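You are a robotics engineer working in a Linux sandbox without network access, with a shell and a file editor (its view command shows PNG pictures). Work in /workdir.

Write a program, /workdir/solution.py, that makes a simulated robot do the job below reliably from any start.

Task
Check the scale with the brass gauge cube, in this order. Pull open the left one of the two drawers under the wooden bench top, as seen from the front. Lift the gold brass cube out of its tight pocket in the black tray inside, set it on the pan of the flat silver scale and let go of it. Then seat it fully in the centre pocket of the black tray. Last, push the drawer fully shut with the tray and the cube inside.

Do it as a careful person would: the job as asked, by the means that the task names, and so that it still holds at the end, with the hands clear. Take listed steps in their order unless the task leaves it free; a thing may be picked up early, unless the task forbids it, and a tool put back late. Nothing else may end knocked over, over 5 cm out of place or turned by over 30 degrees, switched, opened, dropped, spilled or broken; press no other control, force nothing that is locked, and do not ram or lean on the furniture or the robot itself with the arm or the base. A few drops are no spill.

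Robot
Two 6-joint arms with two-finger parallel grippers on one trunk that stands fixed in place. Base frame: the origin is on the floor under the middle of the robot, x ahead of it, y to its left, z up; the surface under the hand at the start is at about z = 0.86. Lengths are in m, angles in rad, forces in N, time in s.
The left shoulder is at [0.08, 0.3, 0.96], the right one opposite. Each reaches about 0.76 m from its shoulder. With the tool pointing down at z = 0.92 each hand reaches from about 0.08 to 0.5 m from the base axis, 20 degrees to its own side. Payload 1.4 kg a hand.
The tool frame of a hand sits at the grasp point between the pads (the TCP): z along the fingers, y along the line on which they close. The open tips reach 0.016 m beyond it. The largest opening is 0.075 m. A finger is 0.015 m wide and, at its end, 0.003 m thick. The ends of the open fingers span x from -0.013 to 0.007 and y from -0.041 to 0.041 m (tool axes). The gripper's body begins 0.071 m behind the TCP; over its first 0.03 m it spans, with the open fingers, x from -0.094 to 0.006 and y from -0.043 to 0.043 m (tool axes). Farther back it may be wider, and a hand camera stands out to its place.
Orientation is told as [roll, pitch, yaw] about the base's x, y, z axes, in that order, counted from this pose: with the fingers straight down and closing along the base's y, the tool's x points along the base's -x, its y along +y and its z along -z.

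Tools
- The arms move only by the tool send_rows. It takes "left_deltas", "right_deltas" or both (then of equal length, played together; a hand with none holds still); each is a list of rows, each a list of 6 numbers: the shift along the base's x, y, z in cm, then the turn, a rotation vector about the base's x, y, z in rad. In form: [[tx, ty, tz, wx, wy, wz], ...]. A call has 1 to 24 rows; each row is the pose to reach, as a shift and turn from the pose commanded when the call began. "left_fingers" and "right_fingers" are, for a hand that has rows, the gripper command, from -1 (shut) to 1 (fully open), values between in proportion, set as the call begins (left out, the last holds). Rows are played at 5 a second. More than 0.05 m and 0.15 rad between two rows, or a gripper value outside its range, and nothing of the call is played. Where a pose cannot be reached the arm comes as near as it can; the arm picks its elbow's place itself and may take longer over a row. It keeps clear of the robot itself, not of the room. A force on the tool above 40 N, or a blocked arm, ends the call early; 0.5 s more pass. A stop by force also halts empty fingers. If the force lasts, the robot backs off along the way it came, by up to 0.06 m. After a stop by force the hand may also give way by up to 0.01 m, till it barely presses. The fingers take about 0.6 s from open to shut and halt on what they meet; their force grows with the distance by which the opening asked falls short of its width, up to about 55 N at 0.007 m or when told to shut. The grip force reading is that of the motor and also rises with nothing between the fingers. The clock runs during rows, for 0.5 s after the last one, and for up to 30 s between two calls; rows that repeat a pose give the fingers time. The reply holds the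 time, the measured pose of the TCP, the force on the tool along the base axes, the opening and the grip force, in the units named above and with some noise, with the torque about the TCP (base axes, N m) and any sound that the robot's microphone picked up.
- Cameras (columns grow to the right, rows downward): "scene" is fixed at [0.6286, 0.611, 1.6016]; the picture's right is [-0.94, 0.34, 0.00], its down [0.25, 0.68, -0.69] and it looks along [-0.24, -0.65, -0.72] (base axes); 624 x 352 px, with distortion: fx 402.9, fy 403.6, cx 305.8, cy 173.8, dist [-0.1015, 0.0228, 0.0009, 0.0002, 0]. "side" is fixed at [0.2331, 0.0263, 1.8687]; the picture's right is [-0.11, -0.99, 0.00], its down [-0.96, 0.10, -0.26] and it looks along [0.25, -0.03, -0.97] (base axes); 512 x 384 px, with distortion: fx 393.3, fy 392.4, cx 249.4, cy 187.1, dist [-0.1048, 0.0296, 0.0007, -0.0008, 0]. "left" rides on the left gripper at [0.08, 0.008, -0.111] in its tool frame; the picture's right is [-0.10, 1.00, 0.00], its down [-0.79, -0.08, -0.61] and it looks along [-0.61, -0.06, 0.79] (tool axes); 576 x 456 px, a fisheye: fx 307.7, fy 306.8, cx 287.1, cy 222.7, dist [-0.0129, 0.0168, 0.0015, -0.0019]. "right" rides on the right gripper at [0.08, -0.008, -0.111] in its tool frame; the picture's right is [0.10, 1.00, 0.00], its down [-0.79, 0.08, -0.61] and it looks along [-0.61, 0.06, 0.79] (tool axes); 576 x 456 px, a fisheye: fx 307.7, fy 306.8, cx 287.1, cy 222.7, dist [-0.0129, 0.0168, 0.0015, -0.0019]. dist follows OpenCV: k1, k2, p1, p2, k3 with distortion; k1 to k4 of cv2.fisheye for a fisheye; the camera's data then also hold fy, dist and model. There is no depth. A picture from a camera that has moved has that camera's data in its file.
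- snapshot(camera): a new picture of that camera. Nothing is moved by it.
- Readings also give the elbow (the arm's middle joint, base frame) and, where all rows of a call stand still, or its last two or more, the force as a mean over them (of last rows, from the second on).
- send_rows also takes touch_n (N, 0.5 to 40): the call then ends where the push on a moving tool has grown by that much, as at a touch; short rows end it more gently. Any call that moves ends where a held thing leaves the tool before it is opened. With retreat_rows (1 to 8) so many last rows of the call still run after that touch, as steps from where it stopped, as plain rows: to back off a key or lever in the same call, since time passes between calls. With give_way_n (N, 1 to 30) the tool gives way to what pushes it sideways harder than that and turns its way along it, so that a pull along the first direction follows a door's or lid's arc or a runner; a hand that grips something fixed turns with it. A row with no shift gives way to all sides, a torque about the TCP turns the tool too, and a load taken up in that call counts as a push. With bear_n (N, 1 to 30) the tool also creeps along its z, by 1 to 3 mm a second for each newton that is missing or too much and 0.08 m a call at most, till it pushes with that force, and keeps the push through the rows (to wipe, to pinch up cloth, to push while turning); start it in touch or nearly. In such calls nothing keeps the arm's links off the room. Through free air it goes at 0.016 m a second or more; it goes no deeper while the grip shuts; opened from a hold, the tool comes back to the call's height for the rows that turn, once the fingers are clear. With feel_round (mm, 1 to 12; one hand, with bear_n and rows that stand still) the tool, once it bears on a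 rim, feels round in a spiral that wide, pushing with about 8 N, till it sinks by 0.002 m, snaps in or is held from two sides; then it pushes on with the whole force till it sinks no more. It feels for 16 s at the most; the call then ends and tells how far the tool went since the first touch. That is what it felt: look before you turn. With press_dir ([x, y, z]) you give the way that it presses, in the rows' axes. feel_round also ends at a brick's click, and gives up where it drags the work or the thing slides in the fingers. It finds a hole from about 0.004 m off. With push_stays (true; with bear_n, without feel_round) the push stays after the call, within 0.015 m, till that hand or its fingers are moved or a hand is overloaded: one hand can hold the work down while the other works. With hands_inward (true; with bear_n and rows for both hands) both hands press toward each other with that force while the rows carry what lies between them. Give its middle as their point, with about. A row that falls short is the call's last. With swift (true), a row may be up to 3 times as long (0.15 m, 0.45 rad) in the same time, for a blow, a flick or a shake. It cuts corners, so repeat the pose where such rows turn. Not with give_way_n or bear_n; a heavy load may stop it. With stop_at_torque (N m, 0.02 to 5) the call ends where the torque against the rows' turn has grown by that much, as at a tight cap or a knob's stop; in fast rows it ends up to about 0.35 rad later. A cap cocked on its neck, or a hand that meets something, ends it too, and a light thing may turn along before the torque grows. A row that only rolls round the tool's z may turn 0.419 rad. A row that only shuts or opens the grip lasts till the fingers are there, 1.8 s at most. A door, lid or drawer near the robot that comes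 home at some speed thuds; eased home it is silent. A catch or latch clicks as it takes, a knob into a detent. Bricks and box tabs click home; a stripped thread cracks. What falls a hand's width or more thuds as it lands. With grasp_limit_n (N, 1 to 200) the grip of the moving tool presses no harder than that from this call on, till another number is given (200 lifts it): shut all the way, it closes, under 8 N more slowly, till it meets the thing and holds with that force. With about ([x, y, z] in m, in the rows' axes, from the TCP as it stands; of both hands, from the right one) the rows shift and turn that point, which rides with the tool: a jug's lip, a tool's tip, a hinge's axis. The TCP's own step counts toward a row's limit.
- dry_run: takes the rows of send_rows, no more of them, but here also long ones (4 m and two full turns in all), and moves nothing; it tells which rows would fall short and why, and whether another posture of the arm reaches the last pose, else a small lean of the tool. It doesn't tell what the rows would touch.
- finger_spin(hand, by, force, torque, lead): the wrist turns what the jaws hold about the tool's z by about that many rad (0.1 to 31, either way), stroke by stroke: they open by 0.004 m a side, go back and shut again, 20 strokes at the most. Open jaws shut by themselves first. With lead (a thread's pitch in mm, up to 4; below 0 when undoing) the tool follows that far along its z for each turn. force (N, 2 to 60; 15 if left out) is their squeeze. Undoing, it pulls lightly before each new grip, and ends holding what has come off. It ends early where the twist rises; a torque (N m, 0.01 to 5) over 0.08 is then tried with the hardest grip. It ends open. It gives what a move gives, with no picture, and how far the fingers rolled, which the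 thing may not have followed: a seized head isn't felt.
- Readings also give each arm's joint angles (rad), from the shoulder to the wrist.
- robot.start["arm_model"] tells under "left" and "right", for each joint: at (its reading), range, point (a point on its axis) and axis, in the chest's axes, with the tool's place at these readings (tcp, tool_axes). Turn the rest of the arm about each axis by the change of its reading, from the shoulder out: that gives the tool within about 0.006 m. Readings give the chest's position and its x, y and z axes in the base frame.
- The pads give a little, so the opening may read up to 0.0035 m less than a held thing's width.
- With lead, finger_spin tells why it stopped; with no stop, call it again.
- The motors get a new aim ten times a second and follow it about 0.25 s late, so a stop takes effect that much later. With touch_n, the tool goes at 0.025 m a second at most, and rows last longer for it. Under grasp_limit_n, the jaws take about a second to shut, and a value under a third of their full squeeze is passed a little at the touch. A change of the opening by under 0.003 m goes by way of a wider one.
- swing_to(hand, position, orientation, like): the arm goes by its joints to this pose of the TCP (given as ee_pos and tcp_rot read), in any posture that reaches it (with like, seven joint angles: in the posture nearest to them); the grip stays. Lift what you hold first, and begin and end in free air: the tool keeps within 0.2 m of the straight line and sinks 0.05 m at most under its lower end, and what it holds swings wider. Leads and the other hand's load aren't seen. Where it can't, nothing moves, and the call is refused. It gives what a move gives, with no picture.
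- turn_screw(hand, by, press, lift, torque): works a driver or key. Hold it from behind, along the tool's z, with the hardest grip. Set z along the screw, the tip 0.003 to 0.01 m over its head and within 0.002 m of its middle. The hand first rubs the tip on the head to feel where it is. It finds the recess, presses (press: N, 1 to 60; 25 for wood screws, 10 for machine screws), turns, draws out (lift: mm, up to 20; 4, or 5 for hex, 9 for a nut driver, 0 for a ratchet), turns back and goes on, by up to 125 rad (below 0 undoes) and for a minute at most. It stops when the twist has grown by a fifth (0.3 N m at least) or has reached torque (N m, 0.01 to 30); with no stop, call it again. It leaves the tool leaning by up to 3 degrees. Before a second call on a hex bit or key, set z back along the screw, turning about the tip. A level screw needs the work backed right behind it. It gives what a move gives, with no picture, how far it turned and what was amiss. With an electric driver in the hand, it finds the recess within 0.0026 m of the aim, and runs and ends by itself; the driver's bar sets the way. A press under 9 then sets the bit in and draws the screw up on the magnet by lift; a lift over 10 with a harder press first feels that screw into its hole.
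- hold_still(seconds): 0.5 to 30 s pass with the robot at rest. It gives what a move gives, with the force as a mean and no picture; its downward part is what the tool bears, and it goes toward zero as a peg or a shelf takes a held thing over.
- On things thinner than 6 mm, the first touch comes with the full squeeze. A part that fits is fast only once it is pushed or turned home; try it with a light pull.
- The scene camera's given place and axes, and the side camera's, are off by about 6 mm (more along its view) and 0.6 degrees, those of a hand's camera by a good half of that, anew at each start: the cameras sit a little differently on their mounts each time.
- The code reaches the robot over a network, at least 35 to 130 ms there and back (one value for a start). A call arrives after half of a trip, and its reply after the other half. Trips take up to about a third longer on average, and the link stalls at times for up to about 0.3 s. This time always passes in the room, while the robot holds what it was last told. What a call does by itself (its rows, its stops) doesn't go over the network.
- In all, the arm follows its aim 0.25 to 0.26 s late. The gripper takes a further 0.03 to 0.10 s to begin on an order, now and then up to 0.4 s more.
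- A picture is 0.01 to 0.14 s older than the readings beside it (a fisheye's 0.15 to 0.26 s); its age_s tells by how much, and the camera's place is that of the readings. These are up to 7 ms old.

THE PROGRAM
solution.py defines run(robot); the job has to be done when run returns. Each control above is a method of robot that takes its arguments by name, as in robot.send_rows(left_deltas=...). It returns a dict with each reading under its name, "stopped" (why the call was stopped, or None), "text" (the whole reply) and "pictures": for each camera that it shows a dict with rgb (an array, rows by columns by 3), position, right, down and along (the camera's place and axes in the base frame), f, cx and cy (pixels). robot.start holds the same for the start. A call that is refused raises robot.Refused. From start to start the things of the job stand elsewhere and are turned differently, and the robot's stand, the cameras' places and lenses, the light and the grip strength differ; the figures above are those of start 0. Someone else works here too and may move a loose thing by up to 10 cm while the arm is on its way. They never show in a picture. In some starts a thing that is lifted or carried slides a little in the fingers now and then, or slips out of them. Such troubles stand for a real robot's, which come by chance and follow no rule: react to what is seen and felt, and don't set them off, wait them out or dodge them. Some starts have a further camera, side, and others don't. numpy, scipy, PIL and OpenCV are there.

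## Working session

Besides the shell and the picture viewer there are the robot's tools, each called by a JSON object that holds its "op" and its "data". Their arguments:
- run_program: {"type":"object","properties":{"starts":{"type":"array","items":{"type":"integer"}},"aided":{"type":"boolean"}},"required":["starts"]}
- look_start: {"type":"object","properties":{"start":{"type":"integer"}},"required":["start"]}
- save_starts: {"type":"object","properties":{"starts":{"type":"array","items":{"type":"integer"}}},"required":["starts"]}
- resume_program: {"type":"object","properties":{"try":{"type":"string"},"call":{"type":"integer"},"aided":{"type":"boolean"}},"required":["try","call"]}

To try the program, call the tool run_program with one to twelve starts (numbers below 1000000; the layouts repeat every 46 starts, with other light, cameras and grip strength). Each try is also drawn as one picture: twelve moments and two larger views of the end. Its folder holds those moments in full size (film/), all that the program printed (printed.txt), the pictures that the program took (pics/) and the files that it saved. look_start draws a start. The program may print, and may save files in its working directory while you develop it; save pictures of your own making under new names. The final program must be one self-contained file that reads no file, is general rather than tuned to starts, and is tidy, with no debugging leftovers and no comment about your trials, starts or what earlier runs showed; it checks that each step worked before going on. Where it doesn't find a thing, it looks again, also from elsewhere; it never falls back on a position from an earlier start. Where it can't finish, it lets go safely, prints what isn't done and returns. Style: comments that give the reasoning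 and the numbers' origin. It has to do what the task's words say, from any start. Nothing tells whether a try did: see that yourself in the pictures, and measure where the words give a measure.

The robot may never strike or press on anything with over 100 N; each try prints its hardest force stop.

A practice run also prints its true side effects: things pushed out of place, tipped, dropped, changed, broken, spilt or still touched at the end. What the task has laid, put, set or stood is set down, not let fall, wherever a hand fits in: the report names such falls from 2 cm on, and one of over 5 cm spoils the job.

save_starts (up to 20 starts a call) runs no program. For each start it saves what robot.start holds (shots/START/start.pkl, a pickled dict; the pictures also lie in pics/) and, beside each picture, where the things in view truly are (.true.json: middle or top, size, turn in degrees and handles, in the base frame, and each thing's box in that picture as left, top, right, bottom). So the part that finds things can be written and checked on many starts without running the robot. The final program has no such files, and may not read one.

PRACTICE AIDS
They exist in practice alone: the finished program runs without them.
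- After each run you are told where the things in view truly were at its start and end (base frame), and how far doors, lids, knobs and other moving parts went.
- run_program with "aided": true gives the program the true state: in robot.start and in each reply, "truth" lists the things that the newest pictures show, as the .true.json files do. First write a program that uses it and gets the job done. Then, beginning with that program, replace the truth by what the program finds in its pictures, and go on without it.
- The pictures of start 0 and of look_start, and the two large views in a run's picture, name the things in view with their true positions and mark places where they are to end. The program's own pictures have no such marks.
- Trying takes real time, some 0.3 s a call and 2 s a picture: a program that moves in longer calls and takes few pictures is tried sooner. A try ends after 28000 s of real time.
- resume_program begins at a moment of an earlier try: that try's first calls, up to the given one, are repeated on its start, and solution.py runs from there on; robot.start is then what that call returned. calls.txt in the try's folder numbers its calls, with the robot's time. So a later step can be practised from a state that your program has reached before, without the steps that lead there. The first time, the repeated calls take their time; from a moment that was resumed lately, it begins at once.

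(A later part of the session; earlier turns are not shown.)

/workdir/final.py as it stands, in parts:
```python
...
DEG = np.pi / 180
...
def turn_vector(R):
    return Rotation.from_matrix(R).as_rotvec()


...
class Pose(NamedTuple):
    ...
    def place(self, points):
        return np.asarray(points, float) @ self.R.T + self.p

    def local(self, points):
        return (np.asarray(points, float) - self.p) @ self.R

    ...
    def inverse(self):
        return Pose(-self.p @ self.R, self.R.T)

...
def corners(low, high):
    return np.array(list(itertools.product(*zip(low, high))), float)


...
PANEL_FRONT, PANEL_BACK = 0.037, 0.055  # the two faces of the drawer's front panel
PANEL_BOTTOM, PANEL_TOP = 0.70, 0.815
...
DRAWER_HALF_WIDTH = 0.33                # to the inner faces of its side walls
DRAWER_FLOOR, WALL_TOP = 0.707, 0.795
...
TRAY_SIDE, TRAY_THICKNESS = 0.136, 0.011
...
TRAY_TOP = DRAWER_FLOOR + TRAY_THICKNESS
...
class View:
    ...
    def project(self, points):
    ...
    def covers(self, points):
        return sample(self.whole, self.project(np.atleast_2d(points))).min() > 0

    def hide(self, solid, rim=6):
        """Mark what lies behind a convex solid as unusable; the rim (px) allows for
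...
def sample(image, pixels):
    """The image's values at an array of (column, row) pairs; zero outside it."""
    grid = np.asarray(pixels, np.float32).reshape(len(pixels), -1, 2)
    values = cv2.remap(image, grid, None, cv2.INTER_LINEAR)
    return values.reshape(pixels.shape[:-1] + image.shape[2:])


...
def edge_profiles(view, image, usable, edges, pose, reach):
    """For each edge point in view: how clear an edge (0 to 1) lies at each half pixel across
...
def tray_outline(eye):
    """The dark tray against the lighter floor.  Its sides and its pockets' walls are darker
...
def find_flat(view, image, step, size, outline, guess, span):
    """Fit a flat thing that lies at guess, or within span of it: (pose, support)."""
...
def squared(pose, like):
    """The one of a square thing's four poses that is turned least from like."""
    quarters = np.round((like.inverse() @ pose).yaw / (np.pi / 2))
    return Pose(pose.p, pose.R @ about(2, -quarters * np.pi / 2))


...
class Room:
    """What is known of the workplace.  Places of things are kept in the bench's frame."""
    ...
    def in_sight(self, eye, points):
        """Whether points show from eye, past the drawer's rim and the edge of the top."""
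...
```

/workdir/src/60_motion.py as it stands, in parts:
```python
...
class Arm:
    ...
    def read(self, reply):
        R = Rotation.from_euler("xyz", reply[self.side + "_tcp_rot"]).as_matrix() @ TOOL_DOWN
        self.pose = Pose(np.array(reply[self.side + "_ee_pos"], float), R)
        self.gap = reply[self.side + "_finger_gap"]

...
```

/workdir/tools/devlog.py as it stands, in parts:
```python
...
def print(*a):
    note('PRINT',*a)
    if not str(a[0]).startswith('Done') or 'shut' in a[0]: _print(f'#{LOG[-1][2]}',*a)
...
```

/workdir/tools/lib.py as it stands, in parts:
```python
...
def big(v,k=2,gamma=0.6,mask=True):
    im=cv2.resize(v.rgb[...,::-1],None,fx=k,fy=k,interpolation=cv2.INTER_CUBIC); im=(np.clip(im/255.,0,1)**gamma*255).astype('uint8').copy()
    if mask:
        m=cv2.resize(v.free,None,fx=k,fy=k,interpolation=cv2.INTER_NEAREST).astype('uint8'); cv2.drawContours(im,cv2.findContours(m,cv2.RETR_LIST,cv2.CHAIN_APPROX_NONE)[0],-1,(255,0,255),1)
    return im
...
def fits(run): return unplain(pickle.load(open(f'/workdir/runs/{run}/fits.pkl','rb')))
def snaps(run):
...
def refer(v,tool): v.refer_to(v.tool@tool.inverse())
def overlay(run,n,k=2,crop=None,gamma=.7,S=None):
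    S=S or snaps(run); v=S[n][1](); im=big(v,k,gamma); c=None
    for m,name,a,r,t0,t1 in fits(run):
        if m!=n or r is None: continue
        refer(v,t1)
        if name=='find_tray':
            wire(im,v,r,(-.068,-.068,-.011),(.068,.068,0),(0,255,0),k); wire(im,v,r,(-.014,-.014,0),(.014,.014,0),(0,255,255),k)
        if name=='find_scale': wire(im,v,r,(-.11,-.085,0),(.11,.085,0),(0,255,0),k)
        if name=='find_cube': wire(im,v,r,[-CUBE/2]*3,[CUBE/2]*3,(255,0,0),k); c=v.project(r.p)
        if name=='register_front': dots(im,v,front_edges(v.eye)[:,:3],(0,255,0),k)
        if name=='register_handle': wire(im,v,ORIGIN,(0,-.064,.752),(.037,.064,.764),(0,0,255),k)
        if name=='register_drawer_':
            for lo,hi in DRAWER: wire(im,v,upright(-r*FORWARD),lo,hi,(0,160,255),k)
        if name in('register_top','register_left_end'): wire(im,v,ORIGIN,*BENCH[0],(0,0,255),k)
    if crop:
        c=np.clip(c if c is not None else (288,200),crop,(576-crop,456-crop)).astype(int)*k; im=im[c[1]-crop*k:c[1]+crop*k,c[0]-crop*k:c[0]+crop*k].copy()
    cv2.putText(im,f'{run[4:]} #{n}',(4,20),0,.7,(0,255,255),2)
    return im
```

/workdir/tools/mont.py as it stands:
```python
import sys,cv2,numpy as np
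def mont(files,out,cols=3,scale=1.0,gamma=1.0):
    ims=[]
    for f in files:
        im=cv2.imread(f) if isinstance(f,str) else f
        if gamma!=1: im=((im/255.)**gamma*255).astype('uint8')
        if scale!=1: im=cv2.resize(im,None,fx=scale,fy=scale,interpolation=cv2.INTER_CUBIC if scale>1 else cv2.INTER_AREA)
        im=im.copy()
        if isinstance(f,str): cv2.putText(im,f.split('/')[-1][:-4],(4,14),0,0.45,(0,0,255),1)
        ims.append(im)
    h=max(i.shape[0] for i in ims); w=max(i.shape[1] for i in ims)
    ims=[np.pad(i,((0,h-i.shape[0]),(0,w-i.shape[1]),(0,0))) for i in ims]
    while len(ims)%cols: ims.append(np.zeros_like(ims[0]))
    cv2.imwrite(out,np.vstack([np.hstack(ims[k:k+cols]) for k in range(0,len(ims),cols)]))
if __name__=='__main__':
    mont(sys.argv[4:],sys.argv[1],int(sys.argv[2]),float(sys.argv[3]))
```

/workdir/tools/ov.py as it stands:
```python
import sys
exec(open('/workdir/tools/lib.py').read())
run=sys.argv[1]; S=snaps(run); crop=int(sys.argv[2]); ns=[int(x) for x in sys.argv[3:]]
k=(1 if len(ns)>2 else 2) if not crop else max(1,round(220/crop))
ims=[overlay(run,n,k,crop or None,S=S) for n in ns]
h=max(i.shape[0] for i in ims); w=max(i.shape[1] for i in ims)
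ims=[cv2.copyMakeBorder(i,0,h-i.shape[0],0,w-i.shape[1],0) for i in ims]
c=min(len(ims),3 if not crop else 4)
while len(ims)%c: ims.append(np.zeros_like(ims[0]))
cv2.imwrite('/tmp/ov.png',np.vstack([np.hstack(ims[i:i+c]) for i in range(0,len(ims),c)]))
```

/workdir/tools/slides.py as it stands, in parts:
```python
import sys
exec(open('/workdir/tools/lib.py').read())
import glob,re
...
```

View /tmp/ov.png

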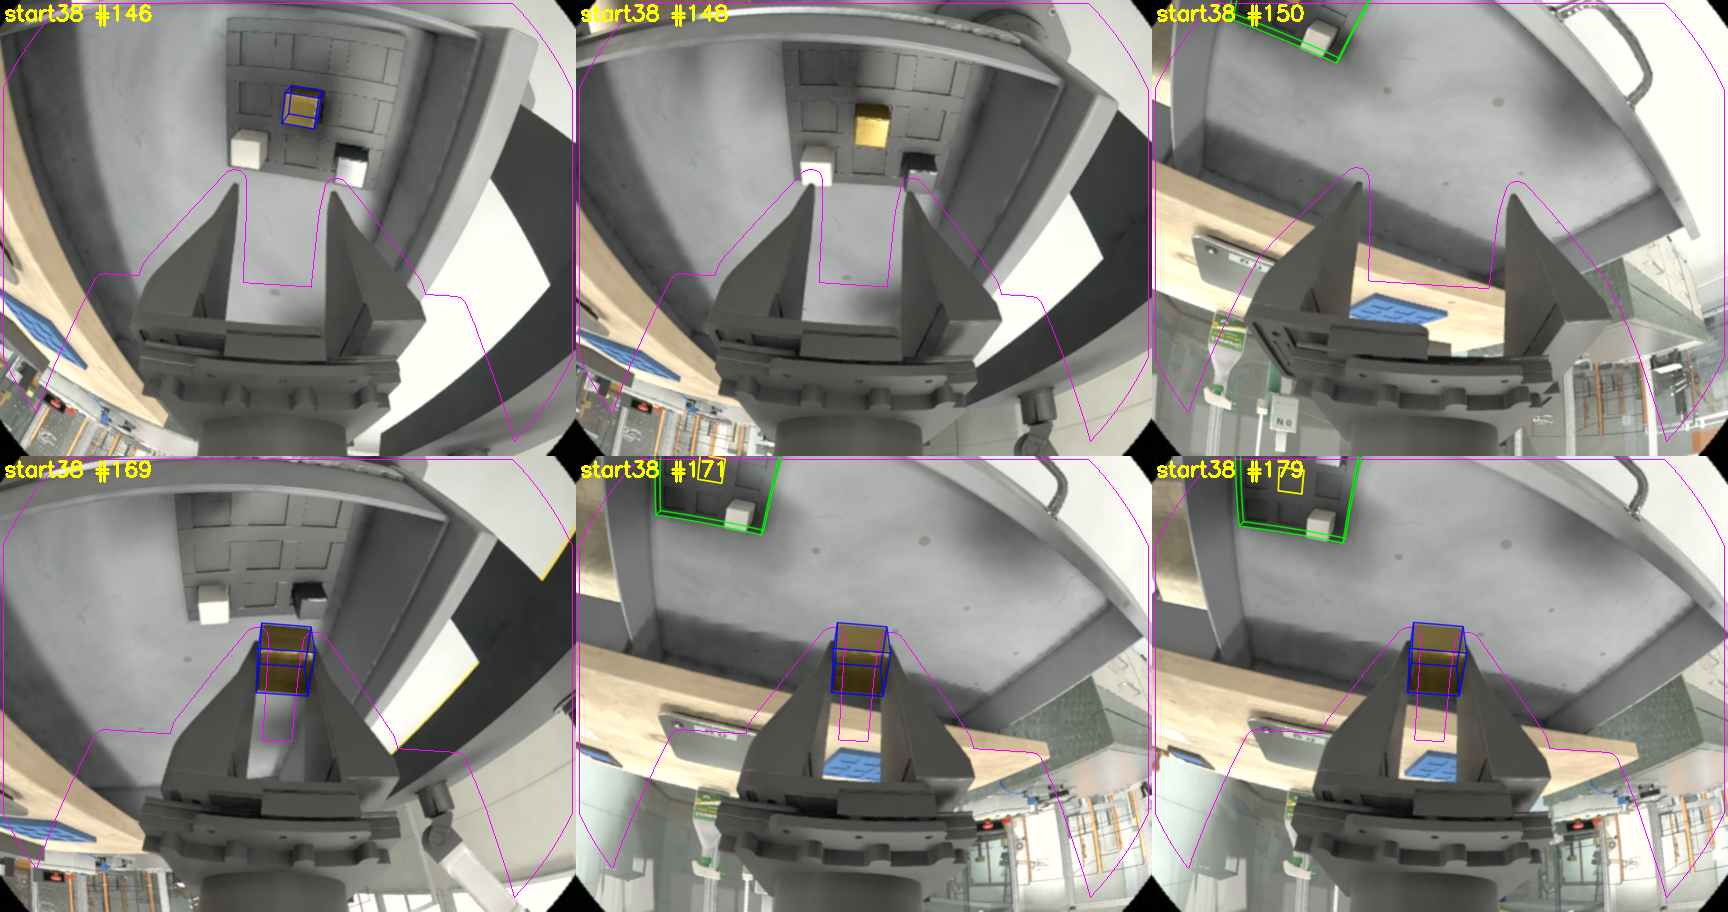

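```bash
cd /workdir && cat > /tmp/t.py <<'EOF'
exec(open('/workdir/tools/lib.py').read())
run='041_start38'; S=snaps(run); ims=[]
for m,name,a,r,t0,t1 in fits(run):
    if name=='find_tray' and m in (121,124,140,146,148,169,173,177,181,185,189,150,171,179,187,191):
        v=S[m][1](); refer(v,t0)
        pose,sup=find_flat(v, v.light, 0.25, [TRAY_SIDE] * 2, tray_outline, *a)
        E=tray_outline(pose.local(v.eye)); cl,_=edge_profiles(v,v.light,v.free,E,pose,8)
        q=a[0].inverse()@pose
        print(m,a[1],'sup',round(sup,2),'n',len(E),len(cl),(q.p*1000).round(),(turn_vector(q.R)/DEG).round(1))
        if m in (146,148,169):
            im=big(v,3,.7); px=v.project(pose.place(E[:,:3])); seen=sample(v.free,px)>0.99
            cl,_=edge_profiles(v,v.light,np.ones_like(v.free),E,pose,8)
            for p,c in zip(px,cl[:,16]): cv2.circle(im,tuple((p*3+1).astype(int)),2,(0,255,0) if c>.4 else (0,0,255),-1)
            ims.append(im[0:620,480:1280])
cv2.imwrite('/tmp/ov.png',np.hstack(ims))
EOF
python3 /tmp/t.py; cat runs/03[89]*/log.txt runs/04[01]*/log.txt | grep -o 'err \[[^]]*\]' | python3 -c "
import sys,numpy as np
a=np.array([[float(x) for x in l[5:-2].split()] for l in sys.stdin]); print(len(a)); print(np.percentile(a,[0,1,5,50,95,99,100],axis=0))"
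```

```text
124 0 sup 0.93 n 212 165 [-1.  0. -0.] [ 0.3 -0.7 -0.2]
140 0 sup 0.81 n 228 180 [-2.  1. -0.] [-0.2 -0.   0. ]
146 0 sup 0.6 n 172 169 [-9.  2.  3.] [-0.2  0.1  2. ]
148 0.14 sup 0.54 n 180 169 [-3. 12. -5.] [ 5.2 -3.   0.2]
150 0.22 sup 0.76 n 208 79 [ -79. -203.    7.] [2.6 2.2 1.7]
169 0.14 sup 0.57 n 188 188 [2. 8. 1.] [-0.  -0.3 -0.9]
171 0.22 sup 0.84 n 192 110 [ -97. -186.    3.] [-0.3 -0.9 -3.1]
173 0.14 sup 0.56 n 172 172 [ 1. 15. -6.] [-0.8  0.  -0.7]
177 0.14 sup 0.5 n 212 211 [-5.  2. 31.] [-4.8  0.2 -1.7]
179 0.22 sup 0.84 n 192 119 [ -84. -184.   -1.] [-0.2 -0.2  0. ]
181 0.14 sup 0.53 n 188 188 [-11.  -3.  26.] [-6.1 -0.3 -1.2]
185 0.14 sup 0.54 n 188 188 [-14.  -1.  26.] [-5.7 -2.8 -2.4]
187 0.22 sup 0.75 n 152 87 [ -73. -164.  -28.] [ 3.3 -3.5  0.8]
189 0.14 sup 0.58 n 196 168 [-11.  44.  24.] [ 4.7  2.4 -2.7]
191 0.22 sup 0.73 n 136 78 [ -65. -206.  -43.] [-0.2 -2.5  1.9]
201
[[-25. -30. -21.]
 [-21. -26. -15.]
 [-18. -22. -14.]
 [ -1.   0.   0.]
 [ 15.  41.  35.]
 [ 34.  53.  71.]
 [ 60.  53.  76.]]
```

View /tmp/ov.png

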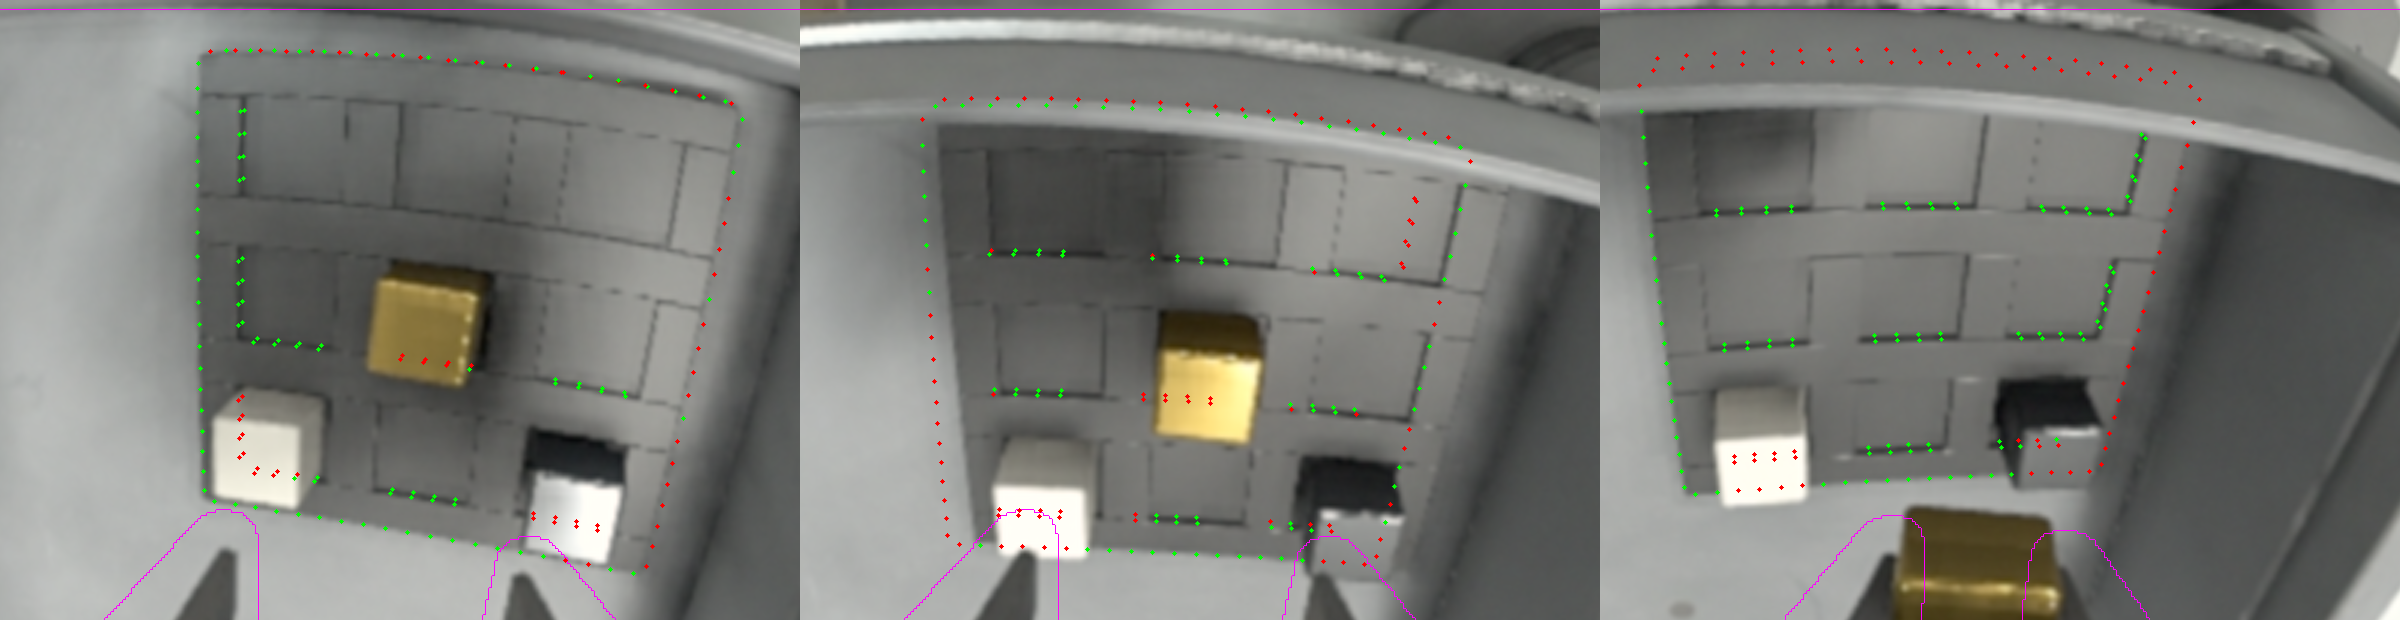

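```bash
cd /workdir && cat > tools/trayset.py <<'EOF'
# every logged tray fit: (run, n, tag, view maker, guess, span, old result, opening, truth)
exec(open('/workdir/tools/lib.py').read())
import re,os
def trayset(*runs):
    for run in runs:
      for path in sorted(glob.glob(f'/workdir/runs/{run}*')):
        name=path.split('/')[-1]
        if not os.path.exists(path+'/fits.pkl'): continue
        S=snaps(name); op={}; n=0; cur=None
        lines=open(path+'/log.txt').read().split('\n')
        first=[float(m[1]) for l in lines for m in [re.search(r'opening ([\d.]+)',l)] if m]
        cur=first[0] if first else 0
        for l in lines:
            if l[:1]=='#': n=int(l.split()[0][1:]); op[n]=cur
            m=re.search(r'survey opening ([\d.]+)',l)
            if m: cur=op[n]=float(m[1])
        for m,fn,a,r,t0,t1 in fits(name):
            if fn=='find_tray':
                def mk(m=m,t0=t0,S=S): v=S[m][1](); refer(v,t0); return v
                yield name,m,S[m][0],mk,a[0],a[1],r,op[m],S[m][2]
EOF
cat > /tmp/t.py <<'EOF'
exec(open('/workdir/tools/trayset.py').read())
for name,m,tag,mk,guess,span,old,op,r in trayset('038','039','040','041'):
    if tag.startswith('survey') and old is not None:
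        v=mk(); P=old.place(corners((-.068,-.068,0),(.068,.068,0))); cov=v.covers(P)
        g=old.place(np.stack(np.meshgrid(np.linspace(-.068,.068,9),np.linspace(-.068,.068,9),[0]),-1).reshape(-1,3))
        share=sample(v.free,v.project(g)).mean(); room=Room(); room.opening=op
        sight=room.in_sight(v.eye,g).mean()
        dz=(old.p[2]-TRAY_TOP)*1000; ln=np.linalg.norm(old.R[:2,2])/DEG
        if share<0.9 or sight<.9 or abs(dz)>22: print(name,m,span,cov,round(share,2),round(sight,2),'dz',round(dz),'lean',round(ln,1))
EOF
python3 /tmp/t.py;  cat runs/038*/log.txt runs/039_start{34,35,36,38,39,40,41,42,43,44,45}/log.txt runs/040*/log.txt | grep -o 'err \[[^]]*\]' | python3 -c "
import sys,numpy as np
a=np.array([[float(x) for x in l[5:-2].split()] for l in sys.stdin]); print(len(a)); print(np.percentile(a,[0,1,5,50,95,99,100],axis=0))"
```

```text
038_start30 19 0.22 False 0.83 1.0 dz 2 lean 2.5
039_start35 18 0.22 False 0.83 1.0 dz 5 lean 0.5
039_start35 84 0.14 True 0.74 1.0 dz 0 lean 1.2
039_start37 324 0.22 True 1.0 1.0 dz -30 lean 3.8
039_start37 334 0.22 True 1.0 1.0 dz -30 lean 4.7
039_start37 342 0.22 True 0.99 1.0 dz 38 lean 3.0
039_start40 19 0.22 False 0.88 1.0 dz 16 lean 1.2
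039_start43 18 0.22 False 0.85 1.0 dz 5 lean 1.2
041_start38 150 0.22 False 0.36 1.0 dz 7 lean 3.4
041_start38 152 0.14 True 1.0 0.79 dz -8 lean 1.9
041_start38 171 0.22 False 0.59 0.89 dz 3 lean 1.0
041_start38 175 0.22 False 0.63 1.0 dz -1 lean 0.4
041_start38 179 0.22 False 0.68 1.0 dz -1 lean 0.3
041_start38 183 0.22 False 0.67 1.0 dz -1 lean 0.9
041_start38 187 0.22 False 0.68 1.0 dz -28 lean 4.8
041_start38 191 0.22 False 0.78 1.0 dz -43 lean 2.5
041_start38 285 0.14 True 0.5 1.0 dz 42 lean 2.9
147
[[-25.   -30.   -21.  ]
 [-22.08 -26.54 -15.  ]
 [-18.   -22.   -13.7 ]
 [ -2.    -1.     0.  ]
 [ 13.4   25.7    8.7 ]
 [ 19.08  30.    11.54]
 [ 60.    32.    12.  ]]
```

```bash
cd /workdir && grep -A62 '^#317 ' runs/039_start37/log.txt | grep -v 'lift<\|press<' | cut -c1-190 | head -50;  python3 tools/ov.py 039_start37 0 320 322 324 326 328 334
```

```text
#317 t=452.6 r withdraw<release<set_down n=9 d=[-7.5  0.9 89.7] p=[0.3709, 0.0054, 0.8395] F=[1.7, 0.9, -2.2] gap=0.0458/0.0  
#318 snap right take_bearings<release<set_down TRUE cube rel [ 2.9 -1.2 14. ] yaw 0.0 tilt 8
   bearings drift [-13.1   5.2   2.5] lean [-3.9  3.   7.5]  
   spot [ 4.7 -1.3 12.1] yaw 1.2 lean [-0.5 -0.4]
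#319 t=455.2 r travel<face<in_pocket n=5 d=[  9.1 -42.1 -33.4] p=[0.3763, -0.0313, 0.8105] F=[3.8, 1.3, 0.4] gap=0.0749/0.2  
#320 snap right take_bearings<in_pocket TRUE cube rel [ 2.9 -1.2 14. ] yaw 0.0 tilt 8
   bearings drift [ 4.8  1.3 -3.3] lean [-0.6  3.5  7.6]  
#321 t=460.8 r travel<face<in_pocket n=13 d=[-4.  25.9 -0.3] p=[0.3745, -0.0061, 0.8174] F=[-2.8, -2.9, -0.4] gap=0.0749/0.0  
#322 snap right take_bearings<in_pocket TRUE cube rel [ 2.9 -1.2 14. ] yaw 0.0 tilt 8
PRINT Setback: the tray is not where it was.
#323 t=464.3 r travel<face<survey n=5 d=[ -6.7 -63.6 149.9] p=[0.3656, -0.0695, 0.9577] F=[-2.9, -1.7, -3.9] gap=0.0749/0.1  
#324 snap right survey<find_missing TRUE cube rel [ 2.9 -1.2 14. ] yaw 0.0 tilt 8
   spot [-5.4 -5.4 13.3] yaw 2.8 lean [-1.6  0.2]
   survey opening 0.377 true 0.3799 tray (array([-171.9,  -26.6]), -1) scale [ 134.4 -184. ] ['err [ 33. -22.  32.] yaw -0.5 lean [1.1 6.9 7.5]']
#325 t=469.4 r travel<face<in_pocket n=8 d=[  35.7   34.5 -182.1] p=[0.4062, -0.0352, 0.7883] F=[-2.7, -0.6, 2.7] gap=0.0749/0.0  
#326 snap right take_bearings<in_pocket TRUE cube rel [ 2.9 -1.2 14. ] yaw 0.0 tilt 8
PRINT Setback: the tray has been moved.
#327 t=475.1 r travel<face<survey n=9 d=[-69.   33.3 118.2] p=[0.3349, -0.0037, 0.9012] F=[-2.0, -3.7, -1.6] gap=0.0749/0.1  
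#328 snap right survey<find_missing TRUE cube rel [ 2.9 -1.2 14. ] yaw 0.0 tilt 8
   spot [ 2.3 -1.9 16. ] yaw 1.2 lean [-1.8 -0.5]
   survey opening 0.377 true 0.3799 tray (array([-204.3,   10. ]), -2) scale [ 134.4 -184. ] ['err [33. 13. -1.] yaw -0.5 lean [-3.3  5.3  7.7]']
#329 t=480.3 r travel<face<in_pocket n=11 d=[ 43.1 -36.  -85.8] p=[0.3771, -0.0363, 0.8176] F=[2.9, 2.6, -0.1] gap=0.0749/0.0  
#330 snap right take_bearings<in_pocket TRUE cube rel [ 2.9 -1.2 14. ] yaw 0.0 tilt 8
   bearings drift [ 0.4  7.6 -2.1] lean [-2.1  4.   8.9]  
#331 t=484.9 r travel<face<in_pocket n=11 d=[-1.7 30.9  0.9] p=[0.3764, -0.0076, 0.8173] F=[-0.8, -2.1, -0.2] gap=0.0749/0.1  
#332 snap right take_bearings<in_pocket TRUE cube rel [ 2.9 -1.2 14. ] yaw 0.0 tilt 8
PRINT Setback: the tray is not where it was.
#333 t=488.6 r travel<face<survey n=5 d=[ -7.8 -86.6 149.9] p=[0.3667, -0.0931, 0.9586] F=[-3.8, -1.9, -2.6] gap=0.0749/0.0  
#334 snap right survey<find_missing TRUE cube rel [ 2.9 -1.2 14. ] yaw 0.0 tilt 8
   spot [-4.8 -5.  13.3] yaw 3.0 lean [-1.6  0.2]
   survey opening 0.377 true 0.3799 tray (array([-169.9,    1.5]), -2) scale [ 134.4 -184. ] ['err [33.  6. 35.] yaw -0.5 lean [1.7 6.7 8.7]']
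#335 t=492.8 r travel<face<in_pocket n=5 d=[   9.5   59.4 -166.3] p=[0.3798, -0.0342, 0.8028] F=[-1.5, -0.8, 1.7] gap=0.0749/0.1  
#336 snap right take_bearings<in_pocket TRUE cube rel [ 2.9 -1.2 14. ] yaw 0.0 tilt 8
PRINT Setback: the tray is not where it was.
#337 t=496.6 r travel<face<survey n=5 d=[ -9.5 -59.4 132.9] p=[0.3636, -0.0941, 0.9255] F=[-3.3, -2.5, -4.0] gap=0.0749/0.1  
#338 snap right survey<find_missing TRUE cube rel [ 2.9 -1.2 14. ] yaw 0.0 tilt 8
   spot [-10.   -3.   26.3] yaw 3.1 lean [-1.8  0.1]
   survey opening 0.377 true 0.3799 tray (array([-169.9,    1.5]), -2) scale [ 134.4 -184. ] ['err [33.  6. 35.] yaw -0.5 lean [1.7 6.7 8.7]']
#339 t=502.1 r travel<face<survey n=5 d=[-51.1 183.7 -29.1] p=[0.3165, 0.0861, 0.9054] F=[-2.7, -6.0, -1.5] gap=0.0749/0.0  
#340 snap right survey<find_missing TRUE cube rel [ 2.9 -1.2 14. ] yaw 0.0 tilt 8
   survey opening 0.377 true 0.3799 tray (array([-169.9,    1.5]), -2) scale [ 134.4 -184. ] ['err [32.  6. 35.] yaw -0.5 lean [1.7 6.7 8.7]']
#341 t=508.0 r travel<face<survey n=9 d=[ 117.7 -307.4  -36.6] p=[0.4325, -0.2181, 0.869] F=[-4.0, -0.9, -0.1] gap=0.0749/0.1  
#342 snap right survey<find_missing TRUE cube rel [ 2.9 -1.2 14. ] yaw 0.0 tilt 8
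   survey opening 0.377 true 0.3799 tray (array([-188.8,    1.3]), -3) scale [ 134.4 -184. ] ['err [ 34. -12. -11.] yaw -0.5 lean [0.  4.2 8.8]']
#343 t=512.3 r travel<face<in_pocket n=8 d=[-68.1 188.6 -21.5] p=[0.3651, -0.0298, 0.8403] F=[1.3, -0.7, -0.7] gap=0.0749/0.2  
#344 snap right take_bearings<in_pocket TRUE cube rel [ 2.9 -1.2 14. ] yaw 0.0 tilt 8
   bearings drift [-15.2 -12.4 -18. ] lean [-1.6  3.5 10.2]  
#345 t=519.3 r travel<face<in_pocket n=13 d=[-10.3  52.9 -18. ] p=[0.3568, 0.0244, 0.8297] F=[-2.0, -4.2, 0.6] gap=0.0749/0.0  
#346 snap right take_bearings<in_pocket TRUE cube rel [ 2.9 -1.2 14. ] yaw 0.0 tilt 8
PRINT Setback: the tray is not where it was.
```

View /tmp/ov.png

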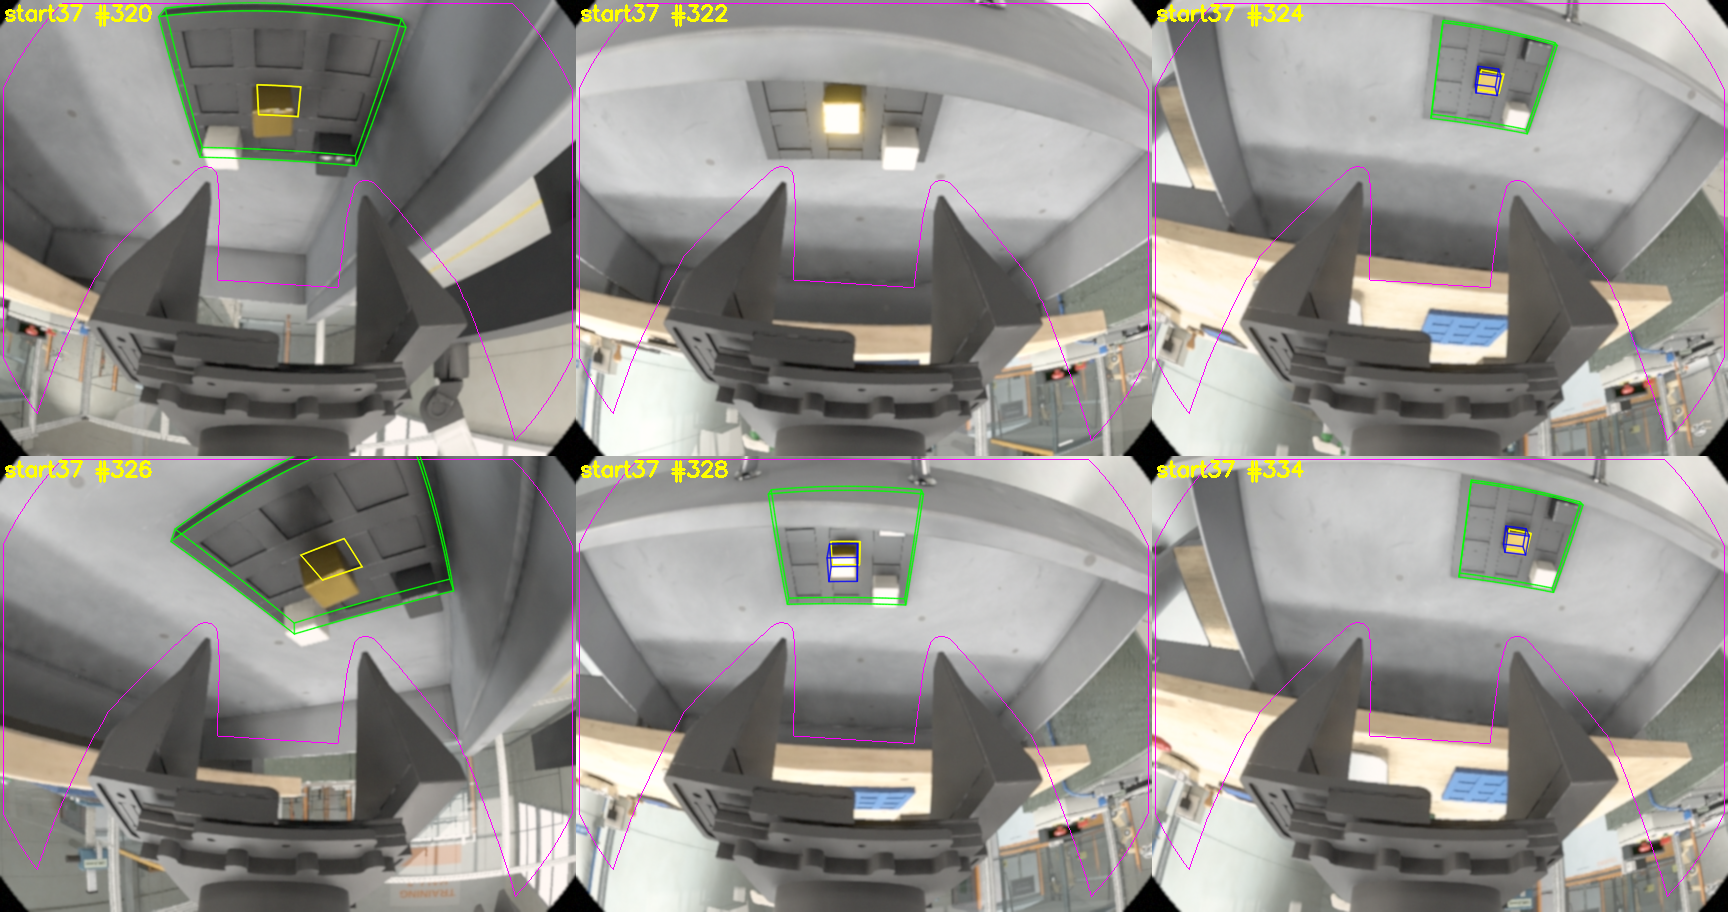

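```bash
cd /workdir && grep -B22 -A3 'gaps \[-7' runs/040_start38/log.txt | cut -c1-190; cat > /tmp/t.py <<'EOF'
exec(open('/workdir/tools/trayset.py').read())
def mask(view,opening,m1,m2):
    back = PANEL_BACK - opening + m1
    if view.eye[0] < back:
        for y in np.arange(-0.35, 0.35, 0.05):
            view.hide(corners((back - 0.04, y, PANEL_BOTTOM), (back, y + 0.05, PANEL_TOP)))
    side=np.sign(view.eye[1]); y=DRAWER_HALF_WIDTH-m2
    if abs(view.eye[1])>y:
        for x in np.arange(back-0.04,0,0.05):
            view.hide(corners((x,side*y,PANEL_BOTTOM),(x+0.05,side*(y+0.04),WALL_TOP)))
        return True
for name,m,tag,mk,guess,span,old,op,r in trayset('027','028','03','04'):
    v=mk()
    if abs(v.eye[1])<DRAWER_HALF_WIDTH-0.015: continue
    f0=v.free.copy(); out=[]
    for m2 in (-1,0.005,0.015):
        v.free=f0.copy(); mask(v,op,0.01,m2)
        pose,sup=find_flat(v, v.light, 0.25, [TRAY_SIDE] * 2, tray_outline, guess, span)
        q=guess.inverse()@squared(pose,guess); out.append((sup,q.p*1000,np.linalg.norm(q.R[:2,2])/DEG))
    if min(o[0] for o in out)<0.68 or max(np.linalg.norm(o[1]-out[0][1]) for o in out)>3:
        print(name,m,tag[:22],span,' | '.join(f'{s:.2f} {p.round().astype(int)} {l:.1f}' for s,p,l in out))
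    else: print('.',end='')
EOF
python3 /tmp/t.py
```

```text
#199 t=298.5 r pick<once n=3 d=[ 0.  0. 20.] p=[0.4076, -0.0709, 0.7611] F=[2.8, 0.4, -3.7] gap=0.0244/37.6  
#200 t=300.1 r withdraw<pick<once n=5 d=[ 2.9 -4.3 44.7] p=[0.41, -0.0727, 0.8056] F=[-1.4, 0.6, -2.7] gap=0.0244/37.9  
#201 snap right pick<once TRUE cube rel [ 6.   0.8 86. ] yaw 13.0 tilt 1
   in hand [-2.5 -0.1 10.5] tilt 9.4 change [-0.5  3.1 -3.4] [ 0.  -2.4  0. ] 
#202 t=303.7 r travel<land<seat n=4 d=[-15.7   3.4  40.6] p=[0.3967, -0.0688, 0.8466] F=[2.2, 1.8, -4.8] gap=0.0244/37.6  
#203 snap right take_bearings<land<seat TRUE cube rel [-376.  -59.  -36.] yaw 1.0 tilt 18
   bearings drift [-7.1 14.4  3.1] lean [-10.1   5.    5.2]  held [-344.   -92.7  -39.3] yaw -2.3 lean [-11.2   3.5]
#204 t=307.4 r settle<land<seat n=6 d=[ -3.8  11.2 -56.3] p=[0.3944, -0.0555, 0.8008] F=[-5.5, -6.6, -0.6] gap=0.0244/37.6  
#205 t=308.3 r settle<land<seat n=2 d=[ -0.3  -0.8 -10.4] p=[0.3932, -0.0573, 0.7899] F=[-2.8, -2.9, -0.4] gap=0.0244/37.5  
#206 snap right take_bearings<land<seat TRUE cube rel [-10.4  17.4  69. ] yaw -2.0 tilt 26
   bearings drift [0. 0. 0.] lean [-10.1   5.    5.2] UNSEEN held [-1.  -2.  67.5] yaw -1.4 lean [-10.5  13.1]
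#207 t=310.5 r settle<land<seat n=3 d=[  4.3  -1.3 -25.3] p=[0.3965, -0.0566, 0.7654] F=[-3.2, -2.1, -0.6] gap=0.0244/38.2  
#208 snap right take_bearings<land<seat TRUE cube rel [-8.3 19.3 45. ] yaw -2.0 tilt 26
   bearings drift [12.2 -8.7  5.8] lean [-4.   8.2  4.1]  held [-9.5  6.  37.4] yaw -0.4 lean [-13.5  19.1]
#209 t=312.5 r settle<land<seat n=2 d=[ 13.2 -10.7 -10.2] p=[0.411, -0.0695, 0.7506] F=[4.1, 3.5, -2.4] gap=0.0244/37.4  
#210 t=313.3 r settle<land<seat n=1 d=[0.2 3.1 5. ] p=[0.4096, -0.0674, 0.7507] F=[2.6, 3.5, -4.2] gap=0.0244/37.5  
#211 t=314.1 r settle<land<seat n=1 d=[1.6 1.  4.9] p=[0.4093, -0.067, 0.7537] F=[0.9, 1.5, -3.4] gap=0.0244/38.1  
#212 t=315.9 r press<land<seat n=6 d=[0. 0. 0.] p=[0.4147, -0.063, 0.7508] F=[-0.4, -1.6, 0.6] gap=0.0244/37.4  
#213 t=317.7 r press<land<seat n=6 d=[0. 0. 0.] p=[0.415, -0.0627, 0.7396] F=[-2.2, -1.5, 3.1] gap=0.0244/37.4  
#214 t=319.5 r press<land<seat n=6 d=[0. 0. 0.] p=[0.4153, -0.0628, 0.7395] F=[-2.9, -2.6, 5.3] gap=0.0244/37.2  
#215 snap right take_bearings<seat<counted TRUE cube rel [10.4 11.6 20. ] yaw -2.0 tilt 19
   bearings drift [ -1.6 -10.9  -8.7] lean [-2.3  6.   4.8]  held [10.  12.1 20. ] yaw -1.7 lean [-9.4 14. ]
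   gaps [-7.2 14.4] signs [1. 1.] yaw 89
#216 t=322.6 r grip<seat<counted n=6 d=[0. 0. 0.] p=[0.4179, -0.0608, 0.7359] F=[-1.4, -0.9, 3.9] gap=0.0297/0.0  
#217 t=323.7 r shove<seat<counted n=3 d=[-8.   0.2  0. ] p=[0.4159, -0.0597, 0.7351] F=[4.3, 4.1, 2.8] gap=0.0295/0.1  
#218 t=324.9 r shove<seat<counted n=3 d=[-8.   0.2  0. ] p=[0.4145, -0.0598, 0.735] F=[5.3, 1.9, 1.6] gap=0.0291/0.2  
..027_start19 48 take_bearings<pick 0 0.84 [0 0 1] 0.6 | 0.84 [0 0 0] 0.9 | 0.79 [ 1  2 -2] 1.0
027_start19 50 take_bearings<pick 0 0.63 [  7  16 -13] 4.2 | 0.78 [  7  16 -13] 2.5 | 0.00 [0 0 0] 0.0
027_start19 52 take_bearings<pick 0 0.93 [ -4 -14  11] 4.4 | 0.67 [ 3  3 -5] 2.8 | 0.00 [0 0 0] 0.0
027_start19 226 take_bearings<land<sea 0.14 0.67 [ -2 -13   5] 5.9 | 0.67 [ -2 -13   5] 5.9 | 0.65 [ -2 -13   5] 3.9
027_start19 229 take_bearings<land<sea 0 0.65 [-3 -1 -2] 0.9 | 0.65 [-3 -1 -2] 0.9 | 0.60 [-3  0 -4] 2.6
....027_start19 273 take_bearings<land<sea 0.14 0.83 [ 4 41 27] 1.9 | 0.72 [ 5  0 24] 2.1 | 0.87 [ 4 42 25] 1.3
..Traceback (most recent call last):
  File "/tmp/t.py", line 12, in <module>
    for name,m,tag,mk,guess,span,old,op,r in trayset('027','028','03','04'):
                                             ~~~~~~~^^^^^^^^^^^^^^^^^^^^^^^
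  File "<string>", line 9, in trayset
  File "<string>", line 33, in snaps
KeyError: 'right'
```

```bash
cd /workdir && sed -i "s/trayset('027','028','03','04')/trayset('038','039','04')/" /tmp/t.py && python3 /tmp/t.py; python3 tools/ov.py 040_start38 0 203 206 208 215
```

```text
.........039_start38 115 take_bearings<land<sea 0.14 0.64 [ -1   2 -11] 4.7 | 0.64 [-1  1 -9] 4.2 | 0.62 [-1  1 -9] 4.1
...039_start38 142 take_bearings<pick 0.14 0.64 [-4 17  4] 1.7 | 0.82 [-4 17  5] 1.2 | 0.81 [-4 17  5] 1.5
.039_start38 158 take_bearings<land<sea 0.14 0.69 [3 4 0] 4.1 | 0.66 [ 3  6 -1] 4.8 | 0.68 [3 5 0] 5.4
039_start38 161 take_bearings<land<sea 0 0.66 [-1 -2 -1] 1.7 | 0.60 [-1  0 -1] 0.2 | 0.69 [  0 -14   0] 2.1
.039_start38 178 take_bearings<release< 0 0.72 [-8  5  1] 0.1 | 0.72 [-8  5  1] 0.1 | 0.62 [  2  14 -21] 2.8
..040_start38 118 take_bearings<land<sea 0.14 0.76 [ -1  -1 -10] 5.2 | 0.61 [ -2  13 -11] 2.0 | 0.63 [ -3  13 -11] 1.6
....040_start38 144 take_bearings<pick<onc 0.14 0.62 [-1  9 -1] 1.0 | 0.72 [-1  8  0] 1.1 | 0.70 [-1  8  0] 1.0
040_start38 146 take_bearings<pick<onc 0 0.66 [-2  0  0] 0.4 | 0.77 [-2  0  0] 0.2 | 0.81 [-1  0  0] 0.6
040_start38 159 take_bearings<land<sea 0.14 0.59 [4 3 1] 4.1 | 0.59 [3 5 0] 6.0 | 0.61 [3 5 1] 6.7
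...040_start38 186 take_bearings<release< 0 0.66 [-14   6   3] 1.7 | 0.66 [-14   6   3] 1.7 | 0.63 [-17   5   9] 3.9
040_start38 188 take_bearings<pick<onc 0.14 0.79 [-1  8  1] 2.8 | 0.71 [-5 -3 18] 3.8 | 0.76 [-3 -1 16] 2.6
040_start38 190 take_bearings<pick<onc 0 0.78 [-1  0 -2] 0.2 | 0.63 [ 0 -2  3] 2.2 | 0.62 [-3 -6  8] 2.0
040_start38 203 take_bearings<land<sea 0.14 0.52 [0 5 7] 5.0 | 0.57 [-9 48  1] 5.9 | 0.63 [  5 -30  -6] 3.3
040_start38 206 take_bearings<land<sea 0 0.55 [9 0 7] 7.6 | 0.65 [  9 -14   5] 7.5 | 0.68 [  0 -10   2] 12.2
040_start38 208 take_bearings<land<sea 0 0.47 [ 2 -2  8] 4.7 | 0.52 [ 0  2 -2] 5.5 | 0.63 [ 0  2 -1] 6.4
040_start38 215 take_bearings<seat<cou 0 0.77 [  0 -10  -9] 2.9 | 0.63 [ -5 -18   7] 5.4 | 0.52 [-6 11  6] 1.4
.040_start38 229 take_bearings<pick<onc 0.14 0.84 [ 0 10 -1] 2.8 | 0.79 [0 9 1] 3.0 | 0.76 [2 6 5] 1.3
040_start38 232 take_bearings<pick<onc 0 0.85 [-1  0 -1] 0.5 | 0.71 [ 0  0 -1] 1.2 | 0.67 [ 2 -5  5] 1.4
040_start38 246 take_bearings<land<sea 0.14 0.72 [  3 -10   3] 2.3 | 0.63 [ 3 -9  1] 1.8 | 0.55 [ 3 -9  0] 1.0
040_start38 249 take_bearings<land<sea 0 0.69 [ 1 -1 -2] 0.9 | 0.68 [ 1 -1 -3] 1.5 | 0.66 [ 2 -1 -3] 0.3
....041_start38 119 take_bearings<land<sea 0.14 0.67 [  0   2 -10] 3.8 | 0.67 [-1  2 -9] 3.7 | 0.65 [-1  2 -8] 3.8
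.....041_start38 140 take_bearings<seat<cou 0 0.81 [-2  1  0] 0.2 | 0.78 [-2  1  0] 0.5 | 0.72 [0 0 2] 2.6
041_start38 146 take_bearings<release< 0 0.60 [-9  2  3] 0.2 | 0.51 [3 2 3] 1.5 | 0.65 [  0  12 -20] 4.7
041_start38 148 take_bearings<pick<onc 0.14 0.54 [-3 12 -5] 6.0 | 0.66 [ -4  19 -16] 7.1 | 0.64 [ -5  20 -16] 6.8
041_start38 169 take_bearings<land<sea 0.14 0.57 [2 8 1] 0.3 | 0.71 [2 7 2] 0.5 | 0.66 [2 8 2] 0.6
041_start38 173 take_bearings<land<sea 0.14 0.56 [ 1 15 -6] 0.8 | 0.74 [ 0 15 -6] 1.0 | 0.74 [  9  29 -27] 4.8
041_start38 177 take_bearings<land<sea 0.14 0.50 [-5  2 31] 4.8 | 0.73 [ -3 -21   2] 1.3 | 0.62 [-2 22  3] 0.6
041_start38 181 take_bearings<land<sea 0.14 0.53 [-11  -3  26] 6.1 | 0.49 [  7  12 -25] 1.7 | 0.57 [-1 16 -3] 0.5
041_start38 185 take_bearings<land<sea 0.14 0.54 [-14  -1  26] 6.3 | 0.51 [  4  14 -23] 1.4 | 0.55 [-4 18 -1] 0.9
041_start38 189 take_bearings<land<sea 0.14 0.58 [-11  44  24] 5.2 | 0.49 [-13  -2  28] 1.5 | 0.52 [-13  -2  28] 1.4
```

View /tmp/ov.png

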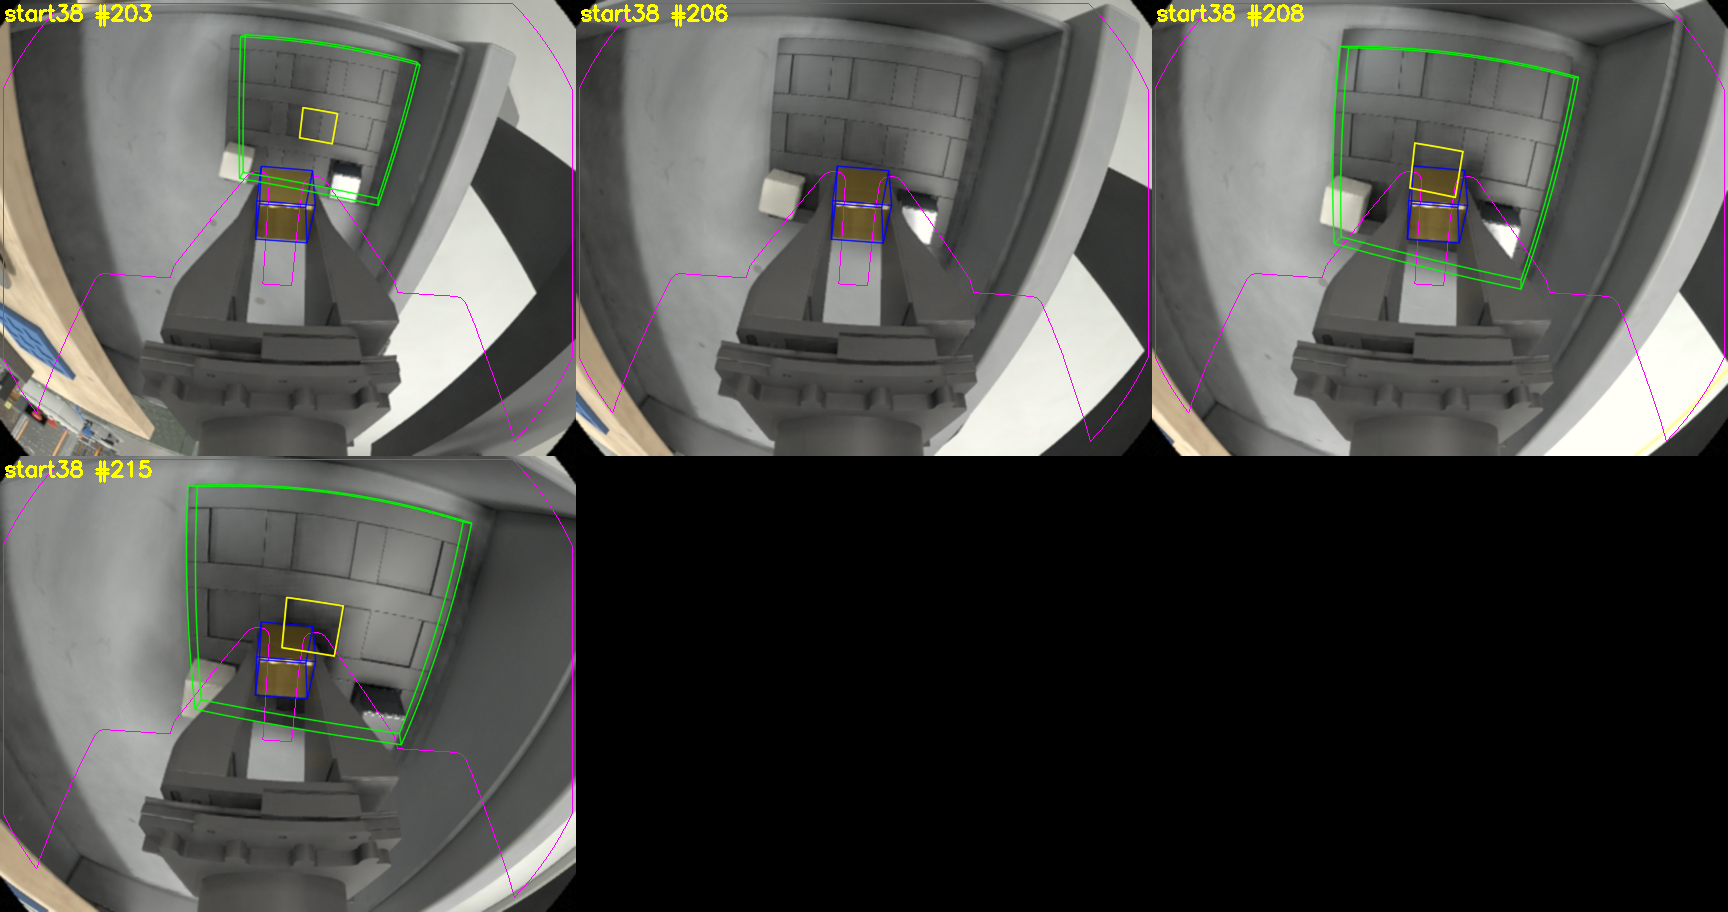

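```bash
cd /workdir && cat > /tmp/t.py <<'EOF'
exec(open('/workdir/tools/trayset.py').read())
import random
rows=[x for x in trayset('038','039','041') if x[6] is not None and x[2].startswith('take')]
random.seed(3); random.shuffle(rows)
pick=[x for x in trayset('040_start38') if x[1] in (215,232)]+rows[:10]
ims=[]
for name,m,tag,mk,guess,span,old,op,r in pick:
    v=mk(); g=np.arange(-.08,.08,.0004); G=np.stack(np.broadcast_arrays(g[:,None],g,0.),-1)
    im=sample(v.light,v.project(old.place(G))); med=np.median(im[60:-60,60:-60])
    im=np.clip((im-med)*200+128,0,255).astype('uint8'); e=old.local(v.eye)
    cv2.putText(im,f'{name[9:]} {m} {(e*1000).round().astype(int)}',(2,14),0,.5,255,1); ims.append(im)
cv2.imwrite('/tmp/ov.png',np.vstack([np.hstack(ims[i:i+4]) for i in (0,4,8)]))
EOF
python3 /tmp/t.py
```

```text
(no output)
```

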